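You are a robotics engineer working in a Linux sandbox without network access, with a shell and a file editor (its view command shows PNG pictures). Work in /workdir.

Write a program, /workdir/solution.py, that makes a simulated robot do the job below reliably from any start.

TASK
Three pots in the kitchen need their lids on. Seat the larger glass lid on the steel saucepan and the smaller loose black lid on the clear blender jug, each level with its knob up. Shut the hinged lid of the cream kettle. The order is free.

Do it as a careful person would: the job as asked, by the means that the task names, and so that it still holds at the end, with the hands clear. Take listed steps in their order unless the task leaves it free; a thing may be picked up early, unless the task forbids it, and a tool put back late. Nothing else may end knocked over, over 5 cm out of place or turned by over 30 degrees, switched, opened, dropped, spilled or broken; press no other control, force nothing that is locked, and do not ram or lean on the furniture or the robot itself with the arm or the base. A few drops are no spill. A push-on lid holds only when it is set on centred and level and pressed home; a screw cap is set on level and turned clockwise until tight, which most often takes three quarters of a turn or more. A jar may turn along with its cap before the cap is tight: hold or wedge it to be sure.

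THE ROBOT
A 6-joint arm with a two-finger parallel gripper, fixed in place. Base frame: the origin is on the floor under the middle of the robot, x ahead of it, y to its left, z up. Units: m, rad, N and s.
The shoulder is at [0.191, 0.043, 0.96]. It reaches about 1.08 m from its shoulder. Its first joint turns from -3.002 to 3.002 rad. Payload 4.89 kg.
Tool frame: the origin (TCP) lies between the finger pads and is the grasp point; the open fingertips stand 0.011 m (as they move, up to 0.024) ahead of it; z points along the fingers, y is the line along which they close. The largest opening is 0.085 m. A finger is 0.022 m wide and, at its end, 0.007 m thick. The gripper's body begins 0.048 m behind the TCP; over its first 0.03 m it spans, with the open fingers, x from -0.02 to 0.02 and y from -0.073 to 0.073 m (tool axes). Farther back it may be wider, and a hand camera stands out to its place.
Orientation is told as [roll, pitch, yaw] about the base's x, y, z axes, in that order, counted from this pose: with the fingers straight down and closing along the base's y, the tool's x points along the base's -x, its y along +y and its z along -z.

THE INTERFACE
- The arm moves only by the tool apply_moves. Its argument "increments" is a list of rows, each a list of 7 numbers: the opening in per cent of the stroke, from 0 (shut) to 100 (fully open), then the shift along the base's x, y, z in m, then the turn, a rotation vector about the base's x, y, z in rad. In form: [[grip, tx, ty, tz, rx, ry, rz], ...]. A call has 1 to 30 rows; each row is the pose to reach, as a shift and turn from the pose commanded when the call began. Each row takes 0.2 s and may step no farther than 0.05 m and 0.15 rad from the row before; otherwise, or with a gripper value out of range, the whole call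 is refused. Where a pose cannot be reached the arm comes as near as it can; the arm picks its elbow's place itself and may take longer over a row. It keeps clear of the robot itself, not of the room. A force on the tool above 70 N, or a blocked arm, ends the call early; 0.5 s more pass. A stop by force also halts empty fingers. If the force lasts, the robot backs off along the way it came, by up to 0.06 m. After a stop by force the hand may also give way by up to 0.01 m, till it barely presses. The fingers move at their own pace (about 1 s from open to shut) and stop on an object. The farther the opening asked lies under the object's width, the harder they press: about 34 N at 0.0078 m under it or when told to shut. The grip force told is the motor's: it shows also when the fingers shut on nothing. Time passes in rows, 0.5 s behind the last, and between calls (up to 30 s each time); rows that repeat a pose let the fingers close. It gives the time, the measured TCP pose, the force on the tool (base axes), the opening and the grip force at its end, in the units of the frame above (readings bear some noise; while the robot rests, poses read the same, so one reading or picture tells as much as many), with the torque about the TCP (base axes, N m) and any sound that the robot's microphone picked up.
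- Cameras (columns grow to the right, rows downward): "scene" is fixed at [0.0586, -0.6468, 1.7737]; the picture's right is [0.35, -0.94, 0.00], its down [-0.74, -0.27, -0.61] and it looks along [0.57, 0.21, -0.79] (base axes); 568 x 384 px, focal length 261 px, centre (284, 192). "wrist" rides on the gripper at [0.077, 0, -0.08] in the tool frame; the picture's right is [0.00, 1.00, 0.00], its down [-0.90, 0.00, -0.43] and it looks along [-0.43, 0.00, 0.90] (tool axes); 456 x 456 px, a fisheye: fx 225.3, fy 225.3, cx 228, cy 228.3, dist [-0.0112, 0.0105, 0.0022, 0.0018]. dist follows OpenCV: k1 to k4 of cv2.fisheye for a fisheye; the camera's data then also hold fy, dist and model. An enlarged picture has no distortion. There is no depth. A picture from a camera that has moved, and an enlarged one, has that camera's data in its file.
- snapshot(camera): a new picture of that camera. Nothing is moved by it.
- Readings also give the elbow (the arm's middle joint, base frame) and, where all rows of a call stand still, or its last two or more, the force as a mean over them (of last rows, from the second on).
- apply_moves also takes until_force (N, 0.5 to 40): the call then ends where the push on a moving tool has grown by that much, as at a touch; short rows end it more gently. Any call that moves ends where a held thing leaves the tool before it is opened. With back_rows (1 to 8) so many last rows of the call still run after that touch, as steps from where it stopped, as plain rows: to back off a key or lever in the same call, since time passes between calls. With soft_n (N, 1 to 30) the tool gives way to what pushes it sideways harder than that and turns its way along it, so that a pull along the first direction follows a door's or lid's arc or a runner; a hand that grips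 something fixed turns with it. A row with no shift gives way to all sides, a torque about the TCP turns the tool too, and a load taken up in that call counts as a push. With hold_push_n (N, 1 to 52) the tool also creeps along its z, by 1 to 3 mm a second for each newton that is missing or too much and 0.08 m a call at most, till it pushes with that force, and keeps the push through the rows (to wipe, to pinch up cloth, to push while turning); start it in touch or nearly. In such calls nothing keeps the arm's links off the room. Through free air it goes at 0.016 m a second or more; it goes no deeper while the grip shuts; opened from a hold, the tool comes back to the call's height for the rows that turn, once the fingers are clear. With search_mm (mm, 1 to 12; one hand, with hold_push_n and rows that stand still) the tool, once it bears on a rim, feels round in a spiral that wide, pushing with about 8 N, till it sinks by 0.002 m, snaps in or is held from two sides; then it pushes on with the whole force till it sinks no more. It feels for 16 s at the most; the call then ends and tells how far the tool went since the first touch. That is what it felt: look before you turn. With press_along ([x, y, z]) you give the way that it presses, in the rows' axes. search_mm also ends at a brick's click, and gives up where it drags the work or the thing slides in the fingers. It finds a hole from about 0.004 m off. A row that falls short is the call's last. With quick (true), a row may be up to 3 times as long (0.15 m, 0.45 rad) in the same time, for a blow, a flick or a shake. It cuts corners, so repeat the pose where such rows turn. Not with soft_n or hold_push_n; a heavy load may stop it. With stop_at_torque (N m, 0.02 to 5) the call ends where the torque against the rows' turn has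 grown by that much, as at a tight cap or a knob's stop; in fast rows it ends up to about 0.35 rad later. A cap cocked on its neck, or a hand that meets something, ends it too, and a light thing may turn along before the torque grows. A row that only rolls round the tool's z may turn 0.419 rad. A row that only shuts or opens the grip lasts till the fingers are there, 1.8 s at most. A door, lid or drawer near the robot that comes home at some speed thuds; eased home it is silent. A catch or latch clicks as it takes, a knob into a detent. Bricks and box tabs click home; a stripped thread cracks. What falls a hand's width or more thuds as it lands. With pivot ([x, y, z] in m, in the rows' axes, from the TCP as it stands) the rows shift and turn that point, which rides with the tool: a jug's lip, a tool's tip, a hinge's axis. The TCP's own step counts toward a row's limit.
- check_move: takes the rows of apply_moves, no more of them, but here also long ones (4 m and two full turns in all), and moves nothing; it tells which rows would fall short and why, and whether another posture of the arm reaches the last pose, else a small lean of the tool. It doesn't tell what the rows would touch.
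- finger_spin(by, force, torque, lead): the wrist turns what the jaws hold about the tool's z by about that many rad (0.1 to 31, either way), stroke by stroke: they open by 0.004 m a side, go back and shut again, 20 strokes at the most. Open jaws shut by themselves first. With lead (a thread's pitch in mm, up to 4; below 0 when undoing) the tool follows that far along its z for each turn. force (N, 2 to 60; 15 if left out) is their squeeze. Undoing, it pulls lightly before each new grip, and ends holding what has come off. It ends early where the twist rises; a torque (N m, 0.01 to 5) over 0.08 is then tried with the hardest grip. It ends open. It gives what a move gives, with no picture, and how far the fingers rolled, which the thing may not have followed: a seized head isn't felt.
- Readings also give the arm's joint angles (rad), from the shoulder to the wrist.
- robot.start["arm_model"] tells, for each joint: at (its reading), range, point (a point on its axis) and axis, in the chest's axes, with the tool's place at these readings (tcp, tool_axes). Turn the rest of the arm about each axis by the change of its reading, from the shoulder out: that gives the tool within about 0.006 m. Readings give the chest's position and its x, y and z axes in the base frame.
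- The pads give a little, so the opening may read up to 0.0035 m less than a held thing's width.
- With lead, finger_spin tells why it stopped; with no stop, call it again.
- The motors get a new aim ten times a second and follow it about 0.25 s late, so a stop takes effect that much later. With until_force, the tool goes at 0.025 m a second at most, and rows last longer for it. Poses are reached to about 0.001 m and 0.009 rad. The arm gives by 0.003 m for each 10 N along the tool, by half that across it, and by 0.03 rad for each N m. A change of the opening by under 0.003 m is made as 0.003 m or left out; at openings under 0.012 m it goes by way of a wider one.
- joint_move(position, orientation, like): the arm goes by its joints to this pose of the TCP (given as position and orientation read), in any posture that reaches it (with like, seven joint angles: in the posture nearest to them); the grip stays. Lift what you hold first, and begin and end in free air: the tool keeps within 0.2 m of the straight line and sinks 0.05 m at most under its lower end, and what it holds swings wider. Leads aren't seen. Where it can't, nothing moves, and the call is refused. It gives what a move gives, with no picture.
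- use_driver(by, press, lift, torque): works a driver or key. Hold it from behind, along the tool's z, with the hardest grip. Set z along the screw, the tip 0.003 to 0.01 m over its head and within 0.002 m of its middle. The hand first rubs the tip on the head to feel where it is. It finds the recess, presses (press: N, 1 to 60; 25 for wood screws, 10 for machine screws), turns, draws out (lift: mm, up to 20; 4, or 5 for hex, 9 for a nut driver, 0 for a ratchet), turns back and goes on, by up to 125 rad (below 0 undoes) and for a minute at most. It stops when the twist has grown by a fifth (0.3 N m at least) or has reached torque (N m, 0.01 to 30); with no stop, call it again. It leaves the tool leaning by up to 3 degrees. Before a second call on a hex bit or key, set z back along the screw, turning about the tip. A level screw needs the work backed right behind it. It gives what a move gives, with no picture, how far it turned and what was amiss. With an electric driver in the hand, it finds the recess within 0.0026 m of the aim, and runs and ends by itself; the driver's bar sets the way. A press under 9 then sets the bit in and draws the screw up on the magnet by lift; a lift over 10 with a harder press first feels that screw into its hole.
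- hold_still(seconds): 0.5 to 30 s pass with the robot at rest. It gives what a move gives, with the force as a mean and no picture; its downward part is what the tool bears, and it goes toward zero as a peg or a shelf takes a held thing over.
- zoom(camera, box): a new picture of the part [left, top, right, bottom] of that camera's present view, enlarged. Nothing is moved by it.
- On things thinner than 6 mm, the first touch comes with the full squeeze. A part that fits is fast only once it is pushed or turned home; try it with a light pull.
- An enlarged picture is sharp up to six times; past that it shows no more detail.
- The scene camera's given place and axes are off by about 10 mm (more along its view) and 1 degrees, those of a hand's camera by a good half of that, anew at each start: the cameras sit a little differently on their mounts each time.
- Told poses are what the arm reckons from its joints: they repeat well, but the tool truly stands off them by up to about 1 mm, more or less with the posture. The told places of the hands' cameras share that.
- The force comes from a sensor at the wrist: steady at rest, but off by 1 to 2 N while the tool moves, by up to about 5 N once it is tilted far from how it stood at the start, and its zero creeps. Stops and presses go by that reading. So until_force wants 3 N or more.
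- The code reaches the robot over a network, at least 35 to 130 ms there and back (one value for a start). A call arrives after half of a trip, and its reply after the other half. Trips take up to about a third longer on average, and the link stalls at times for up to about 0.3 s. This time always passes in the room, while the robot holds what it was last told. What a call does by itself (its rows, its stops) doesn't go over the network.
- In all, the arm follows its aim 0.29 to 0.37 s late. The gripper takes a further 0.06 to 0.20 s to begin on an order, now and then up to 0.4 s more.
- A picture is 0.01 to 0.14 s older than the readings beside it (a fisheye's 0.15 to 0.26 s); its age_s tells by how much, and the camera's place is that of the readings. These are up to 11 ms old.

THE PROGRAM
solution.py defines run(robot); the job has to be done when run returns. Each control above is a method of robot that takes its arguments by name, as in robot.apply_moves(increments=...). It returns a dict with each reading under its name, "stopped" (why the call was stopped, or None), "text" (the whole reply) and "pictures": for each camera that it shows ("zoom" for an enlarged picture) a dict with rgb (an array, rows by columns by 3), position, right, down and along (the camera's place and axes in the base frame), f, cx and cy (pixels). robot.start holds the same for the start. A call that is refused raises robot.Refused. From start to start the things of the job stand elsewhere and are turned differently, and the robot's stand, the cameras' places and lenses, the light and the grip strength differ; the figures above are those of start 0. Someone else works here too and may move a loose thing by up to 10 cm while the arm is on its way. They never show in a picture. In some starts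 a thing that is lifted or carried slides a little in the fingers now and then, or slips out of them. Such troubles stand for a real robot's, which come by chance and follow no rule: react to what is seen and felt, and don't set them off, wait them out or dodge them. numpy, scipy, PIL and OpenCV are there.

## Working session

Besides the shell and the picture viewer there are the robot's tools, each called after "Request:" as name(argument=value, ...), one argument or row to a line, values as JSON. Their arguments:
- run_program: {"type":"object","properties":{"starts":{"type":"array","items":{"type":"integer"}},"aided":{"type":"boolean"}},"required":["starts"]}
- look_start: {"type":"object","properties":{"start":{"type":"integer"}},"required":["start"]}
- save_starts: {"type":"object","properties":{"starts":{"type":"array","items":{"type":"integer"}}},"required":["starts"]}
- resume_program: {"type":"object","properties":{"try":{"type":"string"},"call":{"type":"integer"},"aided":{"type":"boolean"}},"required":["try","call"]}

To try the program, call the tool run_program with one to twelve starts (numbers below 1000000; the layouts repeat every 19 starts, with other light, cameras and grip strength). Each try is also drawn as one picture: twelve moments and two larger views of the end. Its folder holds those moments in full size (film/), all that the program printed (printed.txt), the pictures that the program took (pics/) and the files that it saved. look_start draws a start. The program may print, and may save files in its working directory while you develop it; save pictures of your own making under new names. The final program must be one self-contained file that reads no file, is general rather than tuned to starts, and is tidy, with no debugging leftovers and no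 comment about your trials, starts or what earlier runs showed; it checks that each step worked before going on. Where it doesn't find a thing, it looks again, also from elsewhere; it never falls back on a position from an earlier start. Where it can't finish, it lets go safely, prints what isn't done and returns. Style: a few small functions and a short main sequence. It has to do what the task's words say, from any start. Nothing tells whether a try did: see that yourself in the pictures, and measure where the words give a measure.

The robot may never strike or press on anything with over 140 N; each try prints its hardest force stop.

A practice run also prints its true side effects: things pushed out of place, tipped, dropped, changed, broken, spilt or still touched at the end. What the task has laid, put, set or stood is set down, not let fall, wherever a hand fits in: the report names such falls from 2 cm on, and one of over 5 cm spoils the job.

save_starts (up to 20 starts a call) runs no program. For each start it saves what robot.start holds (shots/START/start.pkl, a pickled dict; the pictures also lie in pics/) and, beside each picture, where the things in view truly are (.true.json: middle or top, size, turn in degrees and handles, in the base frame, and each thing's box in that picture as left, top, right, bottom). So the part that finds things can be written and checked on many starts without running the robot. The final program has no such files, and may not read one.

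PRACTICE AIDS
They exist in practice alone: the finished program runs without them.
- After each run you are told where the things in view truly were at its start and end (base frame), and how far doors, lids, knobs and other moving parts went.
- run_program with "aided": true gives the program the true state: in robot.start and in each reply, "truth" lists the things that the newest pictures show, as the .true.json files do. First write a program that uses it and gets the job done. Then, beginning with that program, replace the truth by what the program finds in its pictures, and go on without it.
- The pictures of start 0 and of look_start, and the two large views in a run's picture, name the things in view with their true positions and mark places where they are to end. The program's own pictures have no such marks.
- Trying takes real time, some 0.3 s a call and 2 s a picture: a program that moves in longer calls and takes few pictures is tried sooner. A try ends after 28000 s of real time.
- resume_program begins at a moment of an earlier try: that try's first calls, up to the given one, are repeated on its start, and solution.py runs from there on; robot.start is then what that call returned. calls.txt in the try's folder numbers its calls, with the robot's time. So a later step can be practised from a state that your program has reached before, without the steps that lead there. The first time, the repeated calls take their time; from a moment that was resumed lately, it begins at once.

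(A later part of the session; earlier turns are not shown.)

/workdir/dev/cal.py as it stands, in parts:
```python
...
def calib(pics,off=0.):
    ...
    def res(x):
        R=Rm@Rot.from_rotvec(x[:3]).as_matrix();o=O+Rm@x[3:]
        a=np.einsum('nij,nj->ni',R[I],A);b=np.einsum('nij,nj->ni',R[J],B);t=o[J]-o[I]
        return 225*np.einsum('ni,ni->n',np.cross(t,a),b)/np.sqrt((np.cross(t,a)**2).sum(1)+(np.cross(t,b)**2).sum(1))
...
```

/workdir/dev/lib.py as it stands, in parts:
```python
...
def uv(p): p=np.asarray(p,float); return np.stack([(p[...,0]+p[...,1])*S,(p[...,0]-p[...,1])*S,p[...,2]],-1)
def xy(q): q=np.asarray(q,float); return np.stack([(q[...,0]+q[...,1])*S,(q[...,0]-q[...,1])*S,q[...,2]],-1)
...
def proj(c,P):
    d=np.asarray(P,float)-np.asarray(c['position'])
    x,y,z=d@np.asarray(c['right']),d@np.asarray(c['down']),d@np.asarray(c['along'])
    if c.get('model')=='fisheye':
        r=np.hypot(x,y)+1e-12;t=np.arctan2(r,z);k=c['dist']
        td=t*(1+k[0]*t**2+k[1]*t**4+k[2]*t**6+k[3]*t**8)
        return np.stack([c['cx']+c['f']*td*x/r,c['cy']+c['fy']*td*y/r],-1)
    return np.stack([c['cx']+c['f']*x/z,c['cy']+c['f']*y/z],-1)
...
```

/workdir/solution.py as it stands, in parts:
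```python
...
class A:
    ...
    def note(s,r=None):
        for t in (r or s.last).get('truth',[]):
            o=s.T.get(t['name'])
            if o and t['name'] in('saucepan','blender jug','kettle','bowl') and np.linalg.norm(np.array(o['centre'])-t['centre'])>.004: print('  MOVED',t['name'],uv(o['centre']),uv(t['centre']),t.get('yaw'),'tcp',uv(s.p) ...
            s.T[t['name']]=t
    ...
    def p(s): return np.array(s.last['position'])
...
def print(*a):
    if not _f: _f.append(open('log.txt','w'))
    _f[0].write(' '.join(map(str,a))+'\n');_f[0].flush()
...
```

View /workdir/pics/a.png

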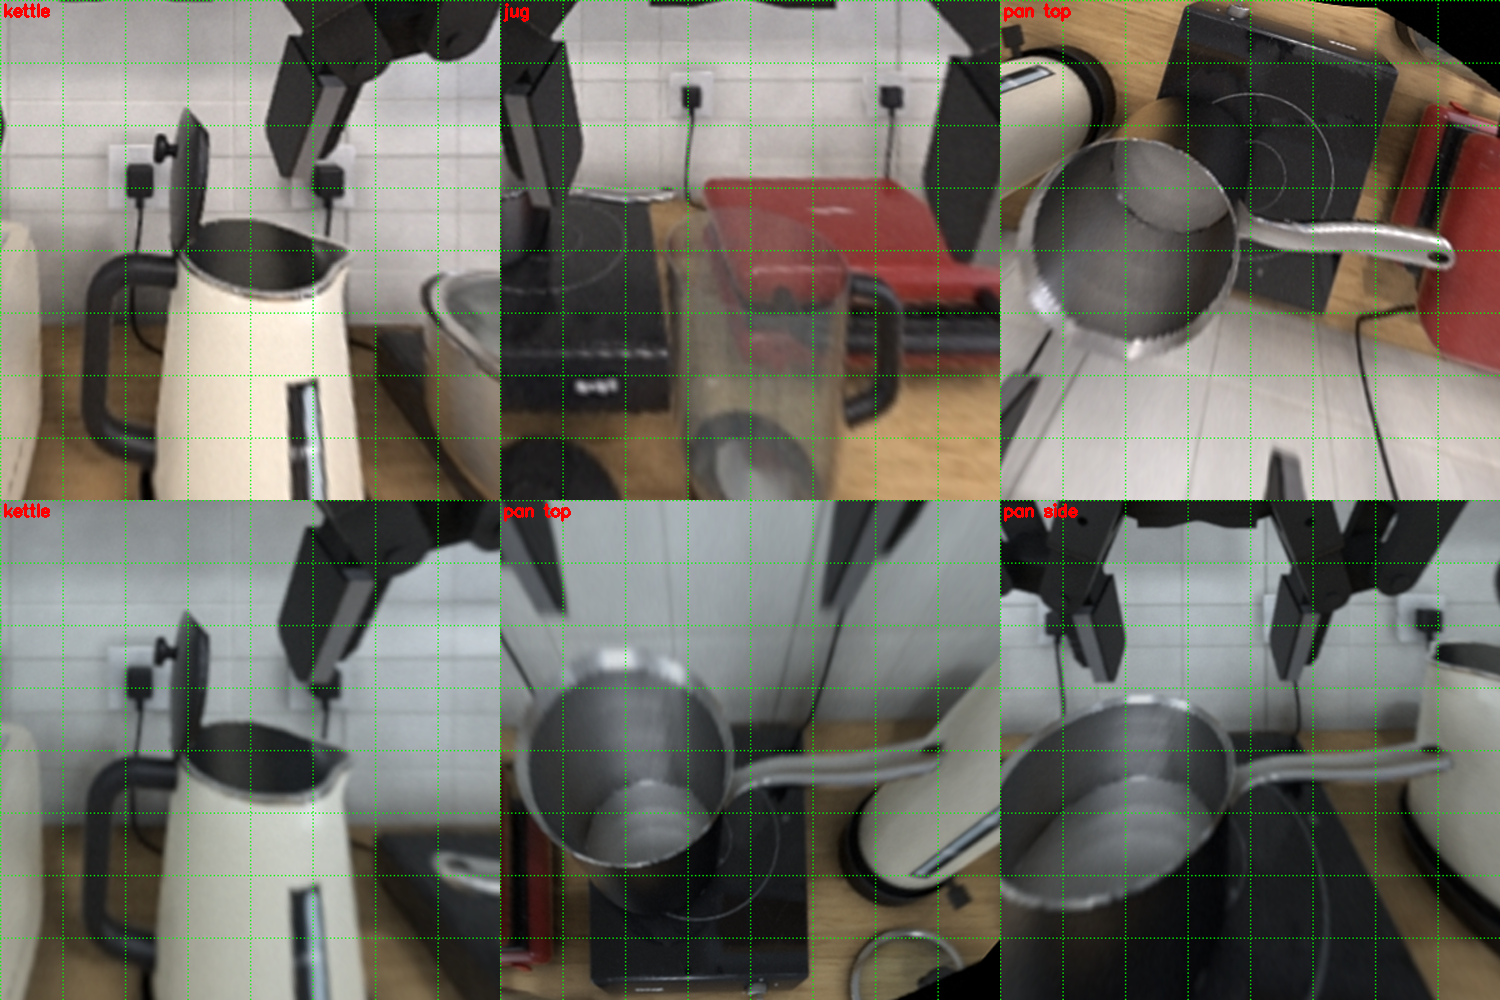

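```bash
cd /workdir
cat > dev/p1_vision.py <<'EOF'
"""Put the lids on the saucepan and the blender jug, and shut the kettle.

The hand camera is calibrated from a short survey. Every thing is then found by
matching its outline to the edges in the pictures, and is looked at again before
and after each step. Lengths are in metres, angles in radians.
"""
from collections import namedtuple
from dataclasses import dataclass, field
from itertools import combinations, product

import cv2
import numpy as np
from scipy.ndimage import maximum_filter
from scipy.optimize import least_squares
from scipy.spatial.distance import cdist
from scipy.spatial.transform import Rotation

UP = np.array([0.0, 0.0, 1.0])
TOOL_DOWN = np.diag([-1.0, 1.0, -1.0])
STROKE = 0.085
RNG = np.random.default_rng(0)

Pose = namedtuple("Pose", "at axes")


class Setback(Exception):
    """A step did not go as it should."""


# ------------------------------------------------------------------ geometry

def length(v):
    return np.linalg.norm(v, axis=-1)


def unit(v):
    return v / (length(v)[..., None] + 1e-12)


def flat(v):
    return v * [1.0, 1.0, 0.0]


def bearing(angle):
    return np.array([np.cos(angle), np.sin(angle), 0.0])


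def turn(rotvec):
    return Rotation.from_rotvec(rotvec).as_matrix()


def turn_onto(a, b):
    """The smallest rotation that takes direction a to direction b."""
    return turn(unit(np.cross(a, b)) * np.arccos(np.clip(a @ b, -1, 1)))


def tilt(pose):
    return np.arccos(np.clip(pose.axes[2, 2], -1, 1))


def placed(points, pose):
    return pose.at + np.asarray(points) @ pose.axes.T


def leaning(heading, lean):
    """Tool axes that point down and towards `heading`, with the camera behind."""
    return turn(UP * heading) @ turn([0, -lean, 0]) @ TOOL_DOWN


def circle(radius, z, count=None):
    count = count or max(16, int(radius * 800))
    return np.array([radius * bearing(a) + z * UP for a in np.arange(count) * 2 * np.pi / count])


def ring_edges(*rings):
    """Points and directions along level circles, each given as (radius, z)."""
    points = np.vstack([circle(*ring) for ring in rings])
    return np.hstack([points, unit(np.cross(UP, points))])


def line_edges(*lines):
    """Points and directions along straight lines, each given as (start, end)."""
    return np.array([[*point, *unit(np.subtract(end, start))]
                     for start, end in lines for point in np.linspace(start, end, 14)])


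def balls(points, radius):
    return np.array([[*point, radius] for point in points])


def placed_balls(body, pose):
    return np.c_[placed(body[:, :3], pose), body[:, 3]]


def fingertip(opening):
    """How far the fingertips stand ahead of the TCP: they swing forward as they shut."""
    return np.sqrt(0.0572 ** 2 - (opening / 2 - 0.005) ** 2) - 0.0322


def gripper_body(opening):
    side = [(opening / 2 + 0.005, 0.010, 0.014), (opening / 2 + 0.008, -0.008, 0.015),
            (opening / 2 + 0.012, -0.028, 0.020), (opening / 4 + 0.030, -0.055, 0.026)]
    return np.array([(0, sign * y, z, r) for y, z, r in side for sign in (-1, 1)]
                    + [(0, 0, -0.075, 0.036)])


WRIST_BODY = np.array([(0, 0, z, 0.044) for z in (-0.12, -0.16, -0.20, -0.24)]
                      + [(0.077, 0, -0.085, 0.026), (0.052, 0, -0.11, 0.02)])


# -------------------------------------------------------------------- shapes

@dataclass
class Shape:
    """What a thing looks like. Its origin is its knob, or the middle of its rim."""
    name: str
    height: float                   # of the origin over the counter
    edges: np.ndarray               # outline points with their directions
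    dark: np.ndarray = field(default_factory=lambda: np.zeros((0, 3)))
    body: np.ndarray = None         # balls that enclose it
    handle: "Shape" = None          # the parts that tell which way it is turned
    sure: float = 0.3               # the least match that counts as found


@dataclass
class Lid(Shape):
    pot: Shape = None
    knob_width: float = 0.0
    seat: float = 0.0               # of the origin over the pot's rim, when seated
    cover: tuple = ()               # outlines of what it hides from the camera
    leans: tuple = ()               # of the tool when it takes the knob, best first
    top: float = 0.0                # of its top face beside the knob, from the origin


SAUCEPAN = Shape(
    "saucepan", 0.1585, ring_edges((0.0885, 0), (0.0845, -0.008)),
    body=np.vstack([balls(circle(0.074, z, 14), 0.016) for z in (-0.014, -0.045, -0.075)]
                   + [balls(np.linspace((0.1, 0, -0.018), (0.25, 0, -0.008), 10), 0.016)]),
    handle=Shape("saucepan handle", 0, line_edges(
        *[((0.125, 0.009 * s, -0.015), (0.24, 0.014 * s, -0.007)) for s in (-1, 1)])))

JUG = Shape(
    "blender jug", 0.2055, ring_edges((0.069, 0), (0.029, -0.179), (0.051, -0.175)),
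    body=np.array([(0, 0, z, 0.07 + 0.1 * z) for z in np.arange(-0.17, -0.04, 0.03)]
                  + [*balls(circle(0.055, -0.015, 12), 0.018)]
                  + [(0.1, 0, z, 0.022) for z in (-0.04, -0.065, -0.09, -0.115)]),
    handle=Shape("jug handle", 0, line_edges(
        *[((x, 0, -0.04), (x, 0, -0.11)) for x in (0.104, 0.12)]),
        dark=np.array([(0.09, 0, -0.028), (0.09, 0, -0.125)]
                      + [(0.112, 0, z) for z in (-0.045, -0.065, -0.085, -0.105)])))

KETTLE = Shape(
    "kettle", 0.2105, ring_edges((0.058, -0.001), (0.0555, 0.0005), (0.08, -0.177)),
    dark=circle(0.02, 0, 6),
    body=np.array([(0, 0, z, 0.06 - 0.2 * z) for z in np.arange(-0.17, -0.01, 0.03)]
                  + [(0.065, 0, -0.015, 0.022), (0, -0.1, -0.175, 0.025)]
                  + [(-0.11, 0, z, 0.025) for z in (-0.03, -0.07, -0.11, -0.15)]),
    handle=Shape("kettle handle", 0, line_edges(
        *[((x, 0, -0.045), (x, 0, -0.135)) for x in (-0.131, -0.111)]),
        dark=np.array([(-0.085, 0, -0.016), (-0.095, 0, -0.152)]
                      + [(-0.121, 0, z) for z in (-0.05, -0.075, -0.1, -0.125)])))
KETTLE_HINGE = np.array([-0.058, 0, 0.0045])
KETTLE_KNOB = np.array([0.0744, 0, 0.024])      # its top, from the hinge, with the lid shut

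GLASS_LID = Lid(
    "glass lid", 0.0535,
    ring_edges((0.09, -0.0445), (0.0815, -0.038), (0.0805, -0.0455), (0.0205, 0)),
    dark=circle(0.01, 0, 6),
    body=np.vstack([balls(circle(0.08, -0.044, 20), 0.011), [(0, 0, -0.018, 0.026)]]),
    pot=SAUCEPAN, knob_width=0.042, seat=0.046, top=-0.021, leans=(0.52, 0.65),
    cover=(circle(0.091, -0.0445), circle(0.078, -0.042)))

BLACK_LID = Lid(
    "black lid", 0.0345, ring_edges((0.0738, -0.014), (0.025, 0)),
    dark=np.vstack([circle(0.015, 0.002, 4), circle(0.055, -0.01, 12)]),
    body=np.vstack([balls(circle(0.059, -0.021, 16), 0.016), [(0, 0, -0.015, 0.026)]]),
    pot=JUG, knob_width=0.053, seat=0.022, top=-0.0105, leans=(0.3, 0.44, 0.56),
    cover=(circle(0.075, -0.016),))


# ------------------------------------------------------------------ pictures

class View:
    """One picture, with where it was taken from and maps of its edges and dark areas."""
    SCALE = 2

    def __init__(self, picture, tool=None, opening=STROKE):
        self.picture, self.tool, self.opening = picture, tool, opening
        self.at = np.array(picture["position"], float)
        self.axes = np.array([picture[k] for k in ("right", "down", "along")], float).T
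        self.fisheye = picture.get("model") == "fisheye"
        self.hidden, self.layers, self.blurred = [], None, {}

    def correct(self, mount_error):
        """Allow for the way the camera truly sits on the hand."""
        self.at = self.at + self.axes @ mount_error[3:]
        self.axes = self.axes @ turn(mount_error[:3])
        return self

    def hide(self, outlines):
        """Ignore the area that these outlines enclose."""
        self.hidden, self.layers, self.blurred = outlines, None, {}
        return self

    def bend(self, angle):
        k, square = [float(k) for k in self.picture["dist"]], angle * angle
        return 1 + square * (k[0] + square * (k[1] + square * (k[2] + square * k[3])))

    def project(self, points):
        """Pixel columns and rows of points, counted from the first pixel's middle."""
        x, y, z = np.moveaxis((points - self.at).astype("f") @ self.axes.astype("f"), -1, 0)
        if self.fisheye:
            off_axis = np.hypot(x, y) + 1e-9
            angle = np.arctan2(off_axis, z)
            gain = angle * self.bend(angle) / off_axis
        else:
            gain = 1 / np.maximum(z, 1e-3)
        f, cx, cy = (float(self.picture[k]) for k in ("f", "cx", "cy"))
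        return np.stack([cx - 0.5 + f * gain * x, cy - 0.5 + f * gain * y], -1)

    def map_pixels(self, points):
        return (self.project(points) + 0.5) * self.SCALE - 0.5

    def rays(self, pixels):
        """Directions of fisheye pixels, in the camera's axes."""
        off = (pixels + 0.5 - [self.picture["cx"], self.picture["cy"]]) / self.picture["f"]
        angle = length(off)
        for _ in range(8):
            angle = length(off) / self.bend(angle)
        return np.c_[unit(off) * np.sin(angle)[:, None], np.cos(angle)]

    def free_area(self):
        """Where the picture shows the room rather than the hand or the lens's border."""
        free = np.zeros(np.array(self.picture["rgb"].shape[:2]) * self.SCALE, np.uint8)
        rim = self.at + circle(np.sin(1.05), np.cos(1.05), 60) @ self.axes.T
        cv2.fillPoly(free, [np.int32(self.map_pixels(rim))], 1)
        for *centre, radius in placed_balls(gripper_body(self.opening), self.tool):
            facing = Pose(np.array(centre), turn_onto(UP, unit(centre - self.at)))
            cv2.fillPoly(free, [np.int32(self.map_pixels(placed(circle(radius, 0), facing)))], 0)
        if self.hidden:
            cv2.fillPoly(free, [np.int32(self.map_pixels(line)) for line in self.hidden], 0)
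        return cv2.erode(free, np.ones((7, 7)), borderValue=0).astype("f")

    def make_layers(self):
        """Thin edges (as cosine and sine of twice their direction), darkness, free area."""
        rgb = cv2.resize(self.picture["rgb"], None, fx=self.SCALE, fy=self.SCALE,
                         interpolation=cv2.INTER_CUBIC)
        lab = cv2.GaussianBlur(cv2.cvtColor(rgb.astype("f") / 255, cv2.COLOR_RGB2Lab), (0, 0), 1.2)
        gx, gy = cv2.Sobel(lab, -1, 1, 0), cv2.Sobel(lab, -1, 0, 1)
        cos2, sin2 = (gx * gx - gy * gy).sum(2), 2 * (gx * gy).sum(2)
        power, across = np.hypot(cos2, sin2) + 1e-6, np.arctan2(sin2, cos2) / 2
        rows, columns = np.indices(power.shape, dtype="f")
        dx, dy, free = np.cos(across), np.sin(across), self.free_area()
        crest = ((power >= cv2.remap(power, columns + dx, rows + dy, cv2.INTER_LINEAR))
                 & (power > cv2.remap(power, columns - dx, rows - dy, cv2.INTER_LINEAR)))
        grain = 6 * np.median(power[free > 0])
        weight = crest * free / (power + grain) / np.maximum(abs(dx), abs(dy))
        dark = np.tanh((0.55 * np.percentile(lab[free > 0, 0], 85) - lab[..., 0]) / 8)
        return np.dstack([-cos2 * weight, -sin2 * weight, dark * free, free]).astype("f")

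    def maps(self, slack):
        """The layers, with the edges spread out by `slack` radians."""
        sigma = 2 ** (round(2 * np.log2(max(1, slack * self.picture["f"] * self.SCALE))) / 2)
        if self.layers is None:
            self.layers = self.make_layers()
        if sigma not in self.blurred:
            edges = cv2.GaussianBlur(self.layers[..., :2].copy(), (0, 0), sigma) * float(2.5 * sigma)
            edges *= self.layers[..., 3:] / np.maximum(1, length(edges))[..., None]
            self.blurred[sigma] = np.dstack([edges, self.layers[..., 2:]])
        return self.blurred[sigma]

    def evidence(self, points, directions, dark_points, slack):
        """For each pose: edge support, edge points seen, darkness, dark points seen."""
        maps = self.maps(slack / np.median(length(points[:, 0] - self.at)))
        pixels = self.map_pixels(points)
        dx, dy = np.moveaxis(unit(self.map_pixels(points + 1e-3 * directions) - pixels), -1, 0)
        seen = cv2.remap(maps, pixels, None, cv2.INTER_LINEAR)
        support = seen[..., 0] * (dx * dx - dy * dy) + seen[..., 1] * 2 * dx * dy
        sums = np.zeros((4, len(points)))
        sums[:2] = support.sum(1), seen[..., 3].sum(1)
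        if dark_points.size:
            tone = cv2.remap(maps, self.map_pixels(dark_points), None, cv2.INTER_LINEAR)
            sums[2:] = tone[..., 2:].sum(1).T
        return sums


def match(shape, views, at, axes, slack, thin=1):
    """How well the shape fits the views at each of many poses, from about 0 to 1."""
    back, edges = np.swapaxes(axes, -1, -2), shape.edges[::thin]
    points, dark_points = at[:, None] + edges[:, :3] @ back, at[:, None] + shape.dark @ back
    support, seen, dark, dark_seen = sum(
        view.evidence(points, edges[:, 3:] @ back, dark_points, slack) for view in views)
    darkness = dark / (dark_seen + 0.01) if len(shape.dark) else 1
    return support / (seen + 0.1 * len(edges) * len(views)) - 0.15 * (1 - darkness)


def refine(shape, views, pose, spread, slacks=(0.003, 0.0015, 0.0008), thin=1, tries=120):
    """The best pose near the given one, and its match. `spread` holds shifts and turns."""
    mean, scatter = np.zeros(6), np.diag(np.square(spread))
    for slack in np.repeat(slacks, 4):
        steps = RNG.multivariate_normal(mean, scatter, tries, method="eigh")
        steps[0] = mean
        scores = match(shape, views, pose.at + steps[:, :3], turn(steps[:, 3:]) @ pose.axes, slack, thin)
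        best = steps[np.argsort(scores)[-tries // 8:]]
        scatter = 0.15 * scatter + 0.85 * (best - mean).T @ (best - mean) / len(best)
        mean = best.mean(0)
    pose = Pose(pose.at + mean[:3], turn(mean[3:]) @ pose.axes)
    return pose, match(shape, views, pose.at[None], pose.axes[None], 0.0015)[0]


def search(shape, views, centre, reach, heights, tipped=0.0):
    """The best pose within `reach` of a point, at about one of the heights, and its match."""
    steps = np.arange(-reach, reach + 1e-6, 0.012)
    guesses = []
    for z in heights:
        grid = np.array([(centre[0] + x, centre[1] + y, z) for x, y in product(steps, steps)])
        scores = match(shape, views, grid, np.eye(3)[None], 0.007, thin=3)
        peaks = scores == maximum_filter(scores.reshape(len(steps), -1), 5).ravel()
        guesses += zip(scores[peaks], grid[peaks])
    guesses.sort(key=lambda guess: -guess[0])
    spread = np.array([0.007, 0.007, 0.008 if tipped else 0.003, tipped, tipped, 0])
    fits = [refine(shape, views, Pose(at, np.eye(3)), spread, (0.005, 0.0025), thin=3, tries=64)
            for _, at in guesses[:8]]
    return refine(shape, views, max(fits, key=lambda fit: fit[1])[0], spread / 3)


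def turned_by_handle(shape, views, pose):
    """The pose, turned about the vertical to where the views show the handle."""
    axes = turn(np.outer(np.radians(np.arange(0, 360, 2)), UP))
    scores = match(shape.handle, views, np.tile(pose.at, (len(axes), 1)), axes, 0.003)
    return Pose(pose.at, axes[np.argmax(scores)])


def common_spots(views):
    """Spots seen in two views: the views' numbers and the spot's ray in each."""
    sift, found, pairs = cv2.SIFT_create(contrastThreshold=0.015, enable_precise_upscale=True), [], []
    for view in views:
        grey = cv2.cvtColor(view.picture["rgb"], cv2.COLOR_RGB2GRAY)
        free = view.free_area()[::view.SCALE, ::view.SCALE].astype(np.uint8)
        spots, looks = sift.detectAndCompute(grey, cv2.erode(free, np.ones((9, 9))))
        found.append((view.rays(np.array([spot.pt for spot in spots])), unit(np.sqrt(looks))))
    for i, j in combinations(range(len(views)), 2):
        (rays_i, looks_i), (rays_j, looks_j) = found[i], found[j]
        planes = unit(np.cross(views[j].at - views[i].at, rays_i @ views[i].axes.T))
        unlike = cdist(looks_i, looks_j) + (abs(planes @ views[j].axes @ rays_j.T) > 0.1)
        best, ranked = unlike.argmin(1), np.sort(unlike, 1)
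        good = (ranked[:, 0] < 0.8 * ranked[:, 1]) & (unlike.argmin(0)[best] == np.arange(len(best)))
        pairs += [(i, j, rays_i[k], rays_j[best[k]]) for k in np.flatnonzero(good)]
    return [np.array(column) for column in zip(*pairs)]


def calibrate(views):
    """The camera's mounting error (turn, shift) and the height of the counter."""
    i, j, rays_i, rays_j = common_spots(views)
    told_at, told_axes = np.array([v.at for v in views]), np.array([v.axes for v in views])

    def sight_lines(error):
        at, axes = told_at + told_axes @ error[3:], told_axes @ turn(error[:3])
        return (at[i], at[j] - at[i],
                np.einsum("nij,nj->ni", axes[i], rays_i), np.einsum("nij,nj->ni", axes[j], rays_j))

    def misses(error):
        _, base, a, b = sight_lines(error)
        angles = (np.cross(base, a) * b).sum(1) / np.hypot(*length(np.cross(base, [a, b])))
        return np.r_[angles * views[0].picture["f"], error / 0.015]

    error = np.zeros(6)
    for pixels in (3, 1, 0.4):
        error = least_squares(misses, error, loss="cauchy", f_scale=pixels, x_scale=0.01).x
    start, base, a, b = sight_lines(error)
    ranges = length(np.cross(base, b)) / (length(np.cross(a, b)) + 1e-9)
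    heights = (start[:, 2] + ranges * a[:, 2])[abs(misses(error)[:-6]) < 1]
    heights = heights[heights > 0.5]
    apart = abs(heights - heights[:, None])
    return error, np.median(heights[apart[np.argmax((apart < 0.006).sum(1))] < 0.008])


def wall_heading(views, counter, towards):
    """The heading that faces the wall: the room's axis nearest to the direction `towards`."""
    steps = np.arange(-0.8, 0.8, 0.004)
    x, y = np.meshgrid(towards[0] + steps, towards[1] + steps)
    headings = np.arctan2(towards[1], towards[0]) + np.radians(np.arange(-45, 45, 0.5))
    votes = np.zeros(len(headings))
    for view in views:
        pixels = view.project(np.dstack([x, y, np.full_like(x, counter)]))
        grey = cv2.cvtColor(view.picture["rgb"], cv2.COLOR_RGB2GRAY)
        from_above = cv2.remap(grey, pixels, None, cv2.INTER_LINEAR)
        lines = cv2.createLineSegmentDetector().detect(from_above)[0][:, 0]
        run = lines[:, 2:] - lines[:, :2]
        off = headings[:, None] - np.arctan2(run[:, 1], run[:, 0])
        votes += np.exp(60 * (np.cos(4 * off) - 1)) @ length(run)
    return headings[np.argmax(votes)]
EOF
cat > dev/t1.py <<'EOF'
from p1_vision import *
import pickle,time,sys
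from lib import uv,xy
def V(e,cal=None):
    v=View(e['pic'],Pose(e['p'],e['R']),e['w']);return v.correct(cal) if cal is not None else v
def true(T,sh):
    n={'glass lid':'saucepan lid','black lid':'blender lid','kettle':'kettle lid'}.get(sh.name,sh.name);t=T[n]
    if n=='kettle lid': return xy(uv(t['pivot'])+[.058,0,-.0045]),45
    an=np.radians(t['yaw']);c=np.array(t['centre'])-{'saucepan':.083,'blender jug':.026}.get(n,0)*bearing(an)
    c[2]+={'saucepan':.045,'blender jug':.103,'saucepan lid':.0245,'blender lid':.015}[n]
    return c,t['yaw']
def load(path):
    L=pickle.load(open(path+'/log.pkl','rb'));E=[e for e in L if e['cam']=='wrist' and e['tag'] in('start','survey')]
    vs=[V(e) for e in E];cal,z=calibrate(vs)
    return L,cal,z,[v.correct(cal) for v in vs]
if __name__=='__main__':
  for st in(0,2,3,6,7,9):
    t=time.time();L,cal,z,vs=load(f'../runs/005_start{st}');T=L[6]['T']
    print(st,'counter',round(z,4),(cal[3:]*1e3).round(1),'heading',np.degrees(wall_heading(vs,z,np.array([.65,-.2,0]))).round(1),round(time.time()-t,1))
    for sh in(GLASS_LID,BLACK_LID,SAUCEPAN,JUG,KETTLE):
        t=time.time();p,s=search(sh,vs,(.6,0),.72,[z+sh.height]);c,yaw=true(T,sh);o=''
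        if sh.handle: p=turned_by_handle(sh,vs,p);o='yaw err %.0f'%((np.degrees(np.arctan2(p.axes[1,0],p.axes[0,0]))-yaw+180)%360-180)
        print('   ',sh.name,(uv(p.at-c)*1e3).round(1),round(s,2),o,round(time.time()-t,1))
EOF
cd dev; python3 t1.py
```

```text
0 counter 0.8995 [-5.4  0.8  5.2] heading -45.1 1.8
    glass lid [-0.4  0.5 -0.3] 0.61  3.7
    black lid [ 0.4 -0.5  1.2] 0.46  0.8
    saucepan [-0.3  1.5 -0.2] 0.44 yaw err -1 0.9
    blender jug [-1.2  1.6 -0.2] 0.39 yaw err -4 0.8
    kettle [ 2.7  0.3 -0.1] 0.42 yaw err -3 1.2
2 counter 0.9 [ 0.3  1.1 -5.6] heading -45.1 1.3
    glass lid [ 0.9 -1.  -0.2] 0.61  3.1
    black lid [ 0.4 -1.2 -1.3] 0.57  0.6
    saucepan [ 0.5 -2.5 -1.2] 0.48 yaw err -3 0.8
    blender jug [-1.1 -0.9 -0.2] 0.41 yaw err -4 0.8
    kettle [ 4.3 -0.1 -2.3] 0.39 yaw err -3 1.3
3 counter 0.9 [ 0.8  0.5 -9.5] heading -45.1 1.5
    glass lid [ 1.3 -1.7  0.3] 0.63  3.2
    black lid [ 1.2 -1.2  0.9] 0.55  0.7
    saucepan [ 1.7  0.1 -0.8] 0.41 yaw err -2 1.1
    blender jug [ 1.5 -1.9  0.9] 0.48 yaw err -5 1.1
    kettle [ 4.8 -1.1 -0.2] 0.39 yaw err -3 1.5
6 counter 0.8994 [-3.8  5.6 -4.1] heading -45.1 1.1
    glass lid [-1.1  0.6 -0.5] 0.55  3.1
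    black lid [-2.  -0.7  0.3] 0.38  0.6
    saucepan [ 2.   4.5 -1.4] 0.28 yaw err 1 1.2
    blender jug [ 2.5  1.1 -3.1] 0.36 yaw err -5 0.9
    kettle [ 3.5 -0.3 -0.9] 0.31 yaw err -3 1.3
7 counter 0.8993 [-1.4  2.6 -4.1] heading -45.1 1.1
    glass lid [-0.3  1.4 -1. ] 0.58  3.4
    black lid [ 0.   1.1 -1.2] 0.48  0.7
    saucepan [-0.3 -0.2 -0. ] 0.43 yaw err -1 0.9
    blender jug [ 0.4  1.6 -0.1] 0.4 yaw err -3 1.0
    kettle [ 3.   0.3 -0.6] 0.35 yaw err -3 1.1
9 counter 0.899 [0.3 3.9 2.7] heading -44.6 1.0
    glass lid [ 1.6  0.1 -1.2] 0.54  2.7
    black lid [ 1.1 -0.8 -2.6] 0.46  0.7
    saucepan [ 1.6 -5.  -0.3] 0.38 yaw err 2 0.8
    blender jug [ 1.  -2.2  0.2] 0.38 yaw err -3 0.9
    kettle [ 6.1 -1.5 -2.6] 0.39 yaw err -3 1.2
```

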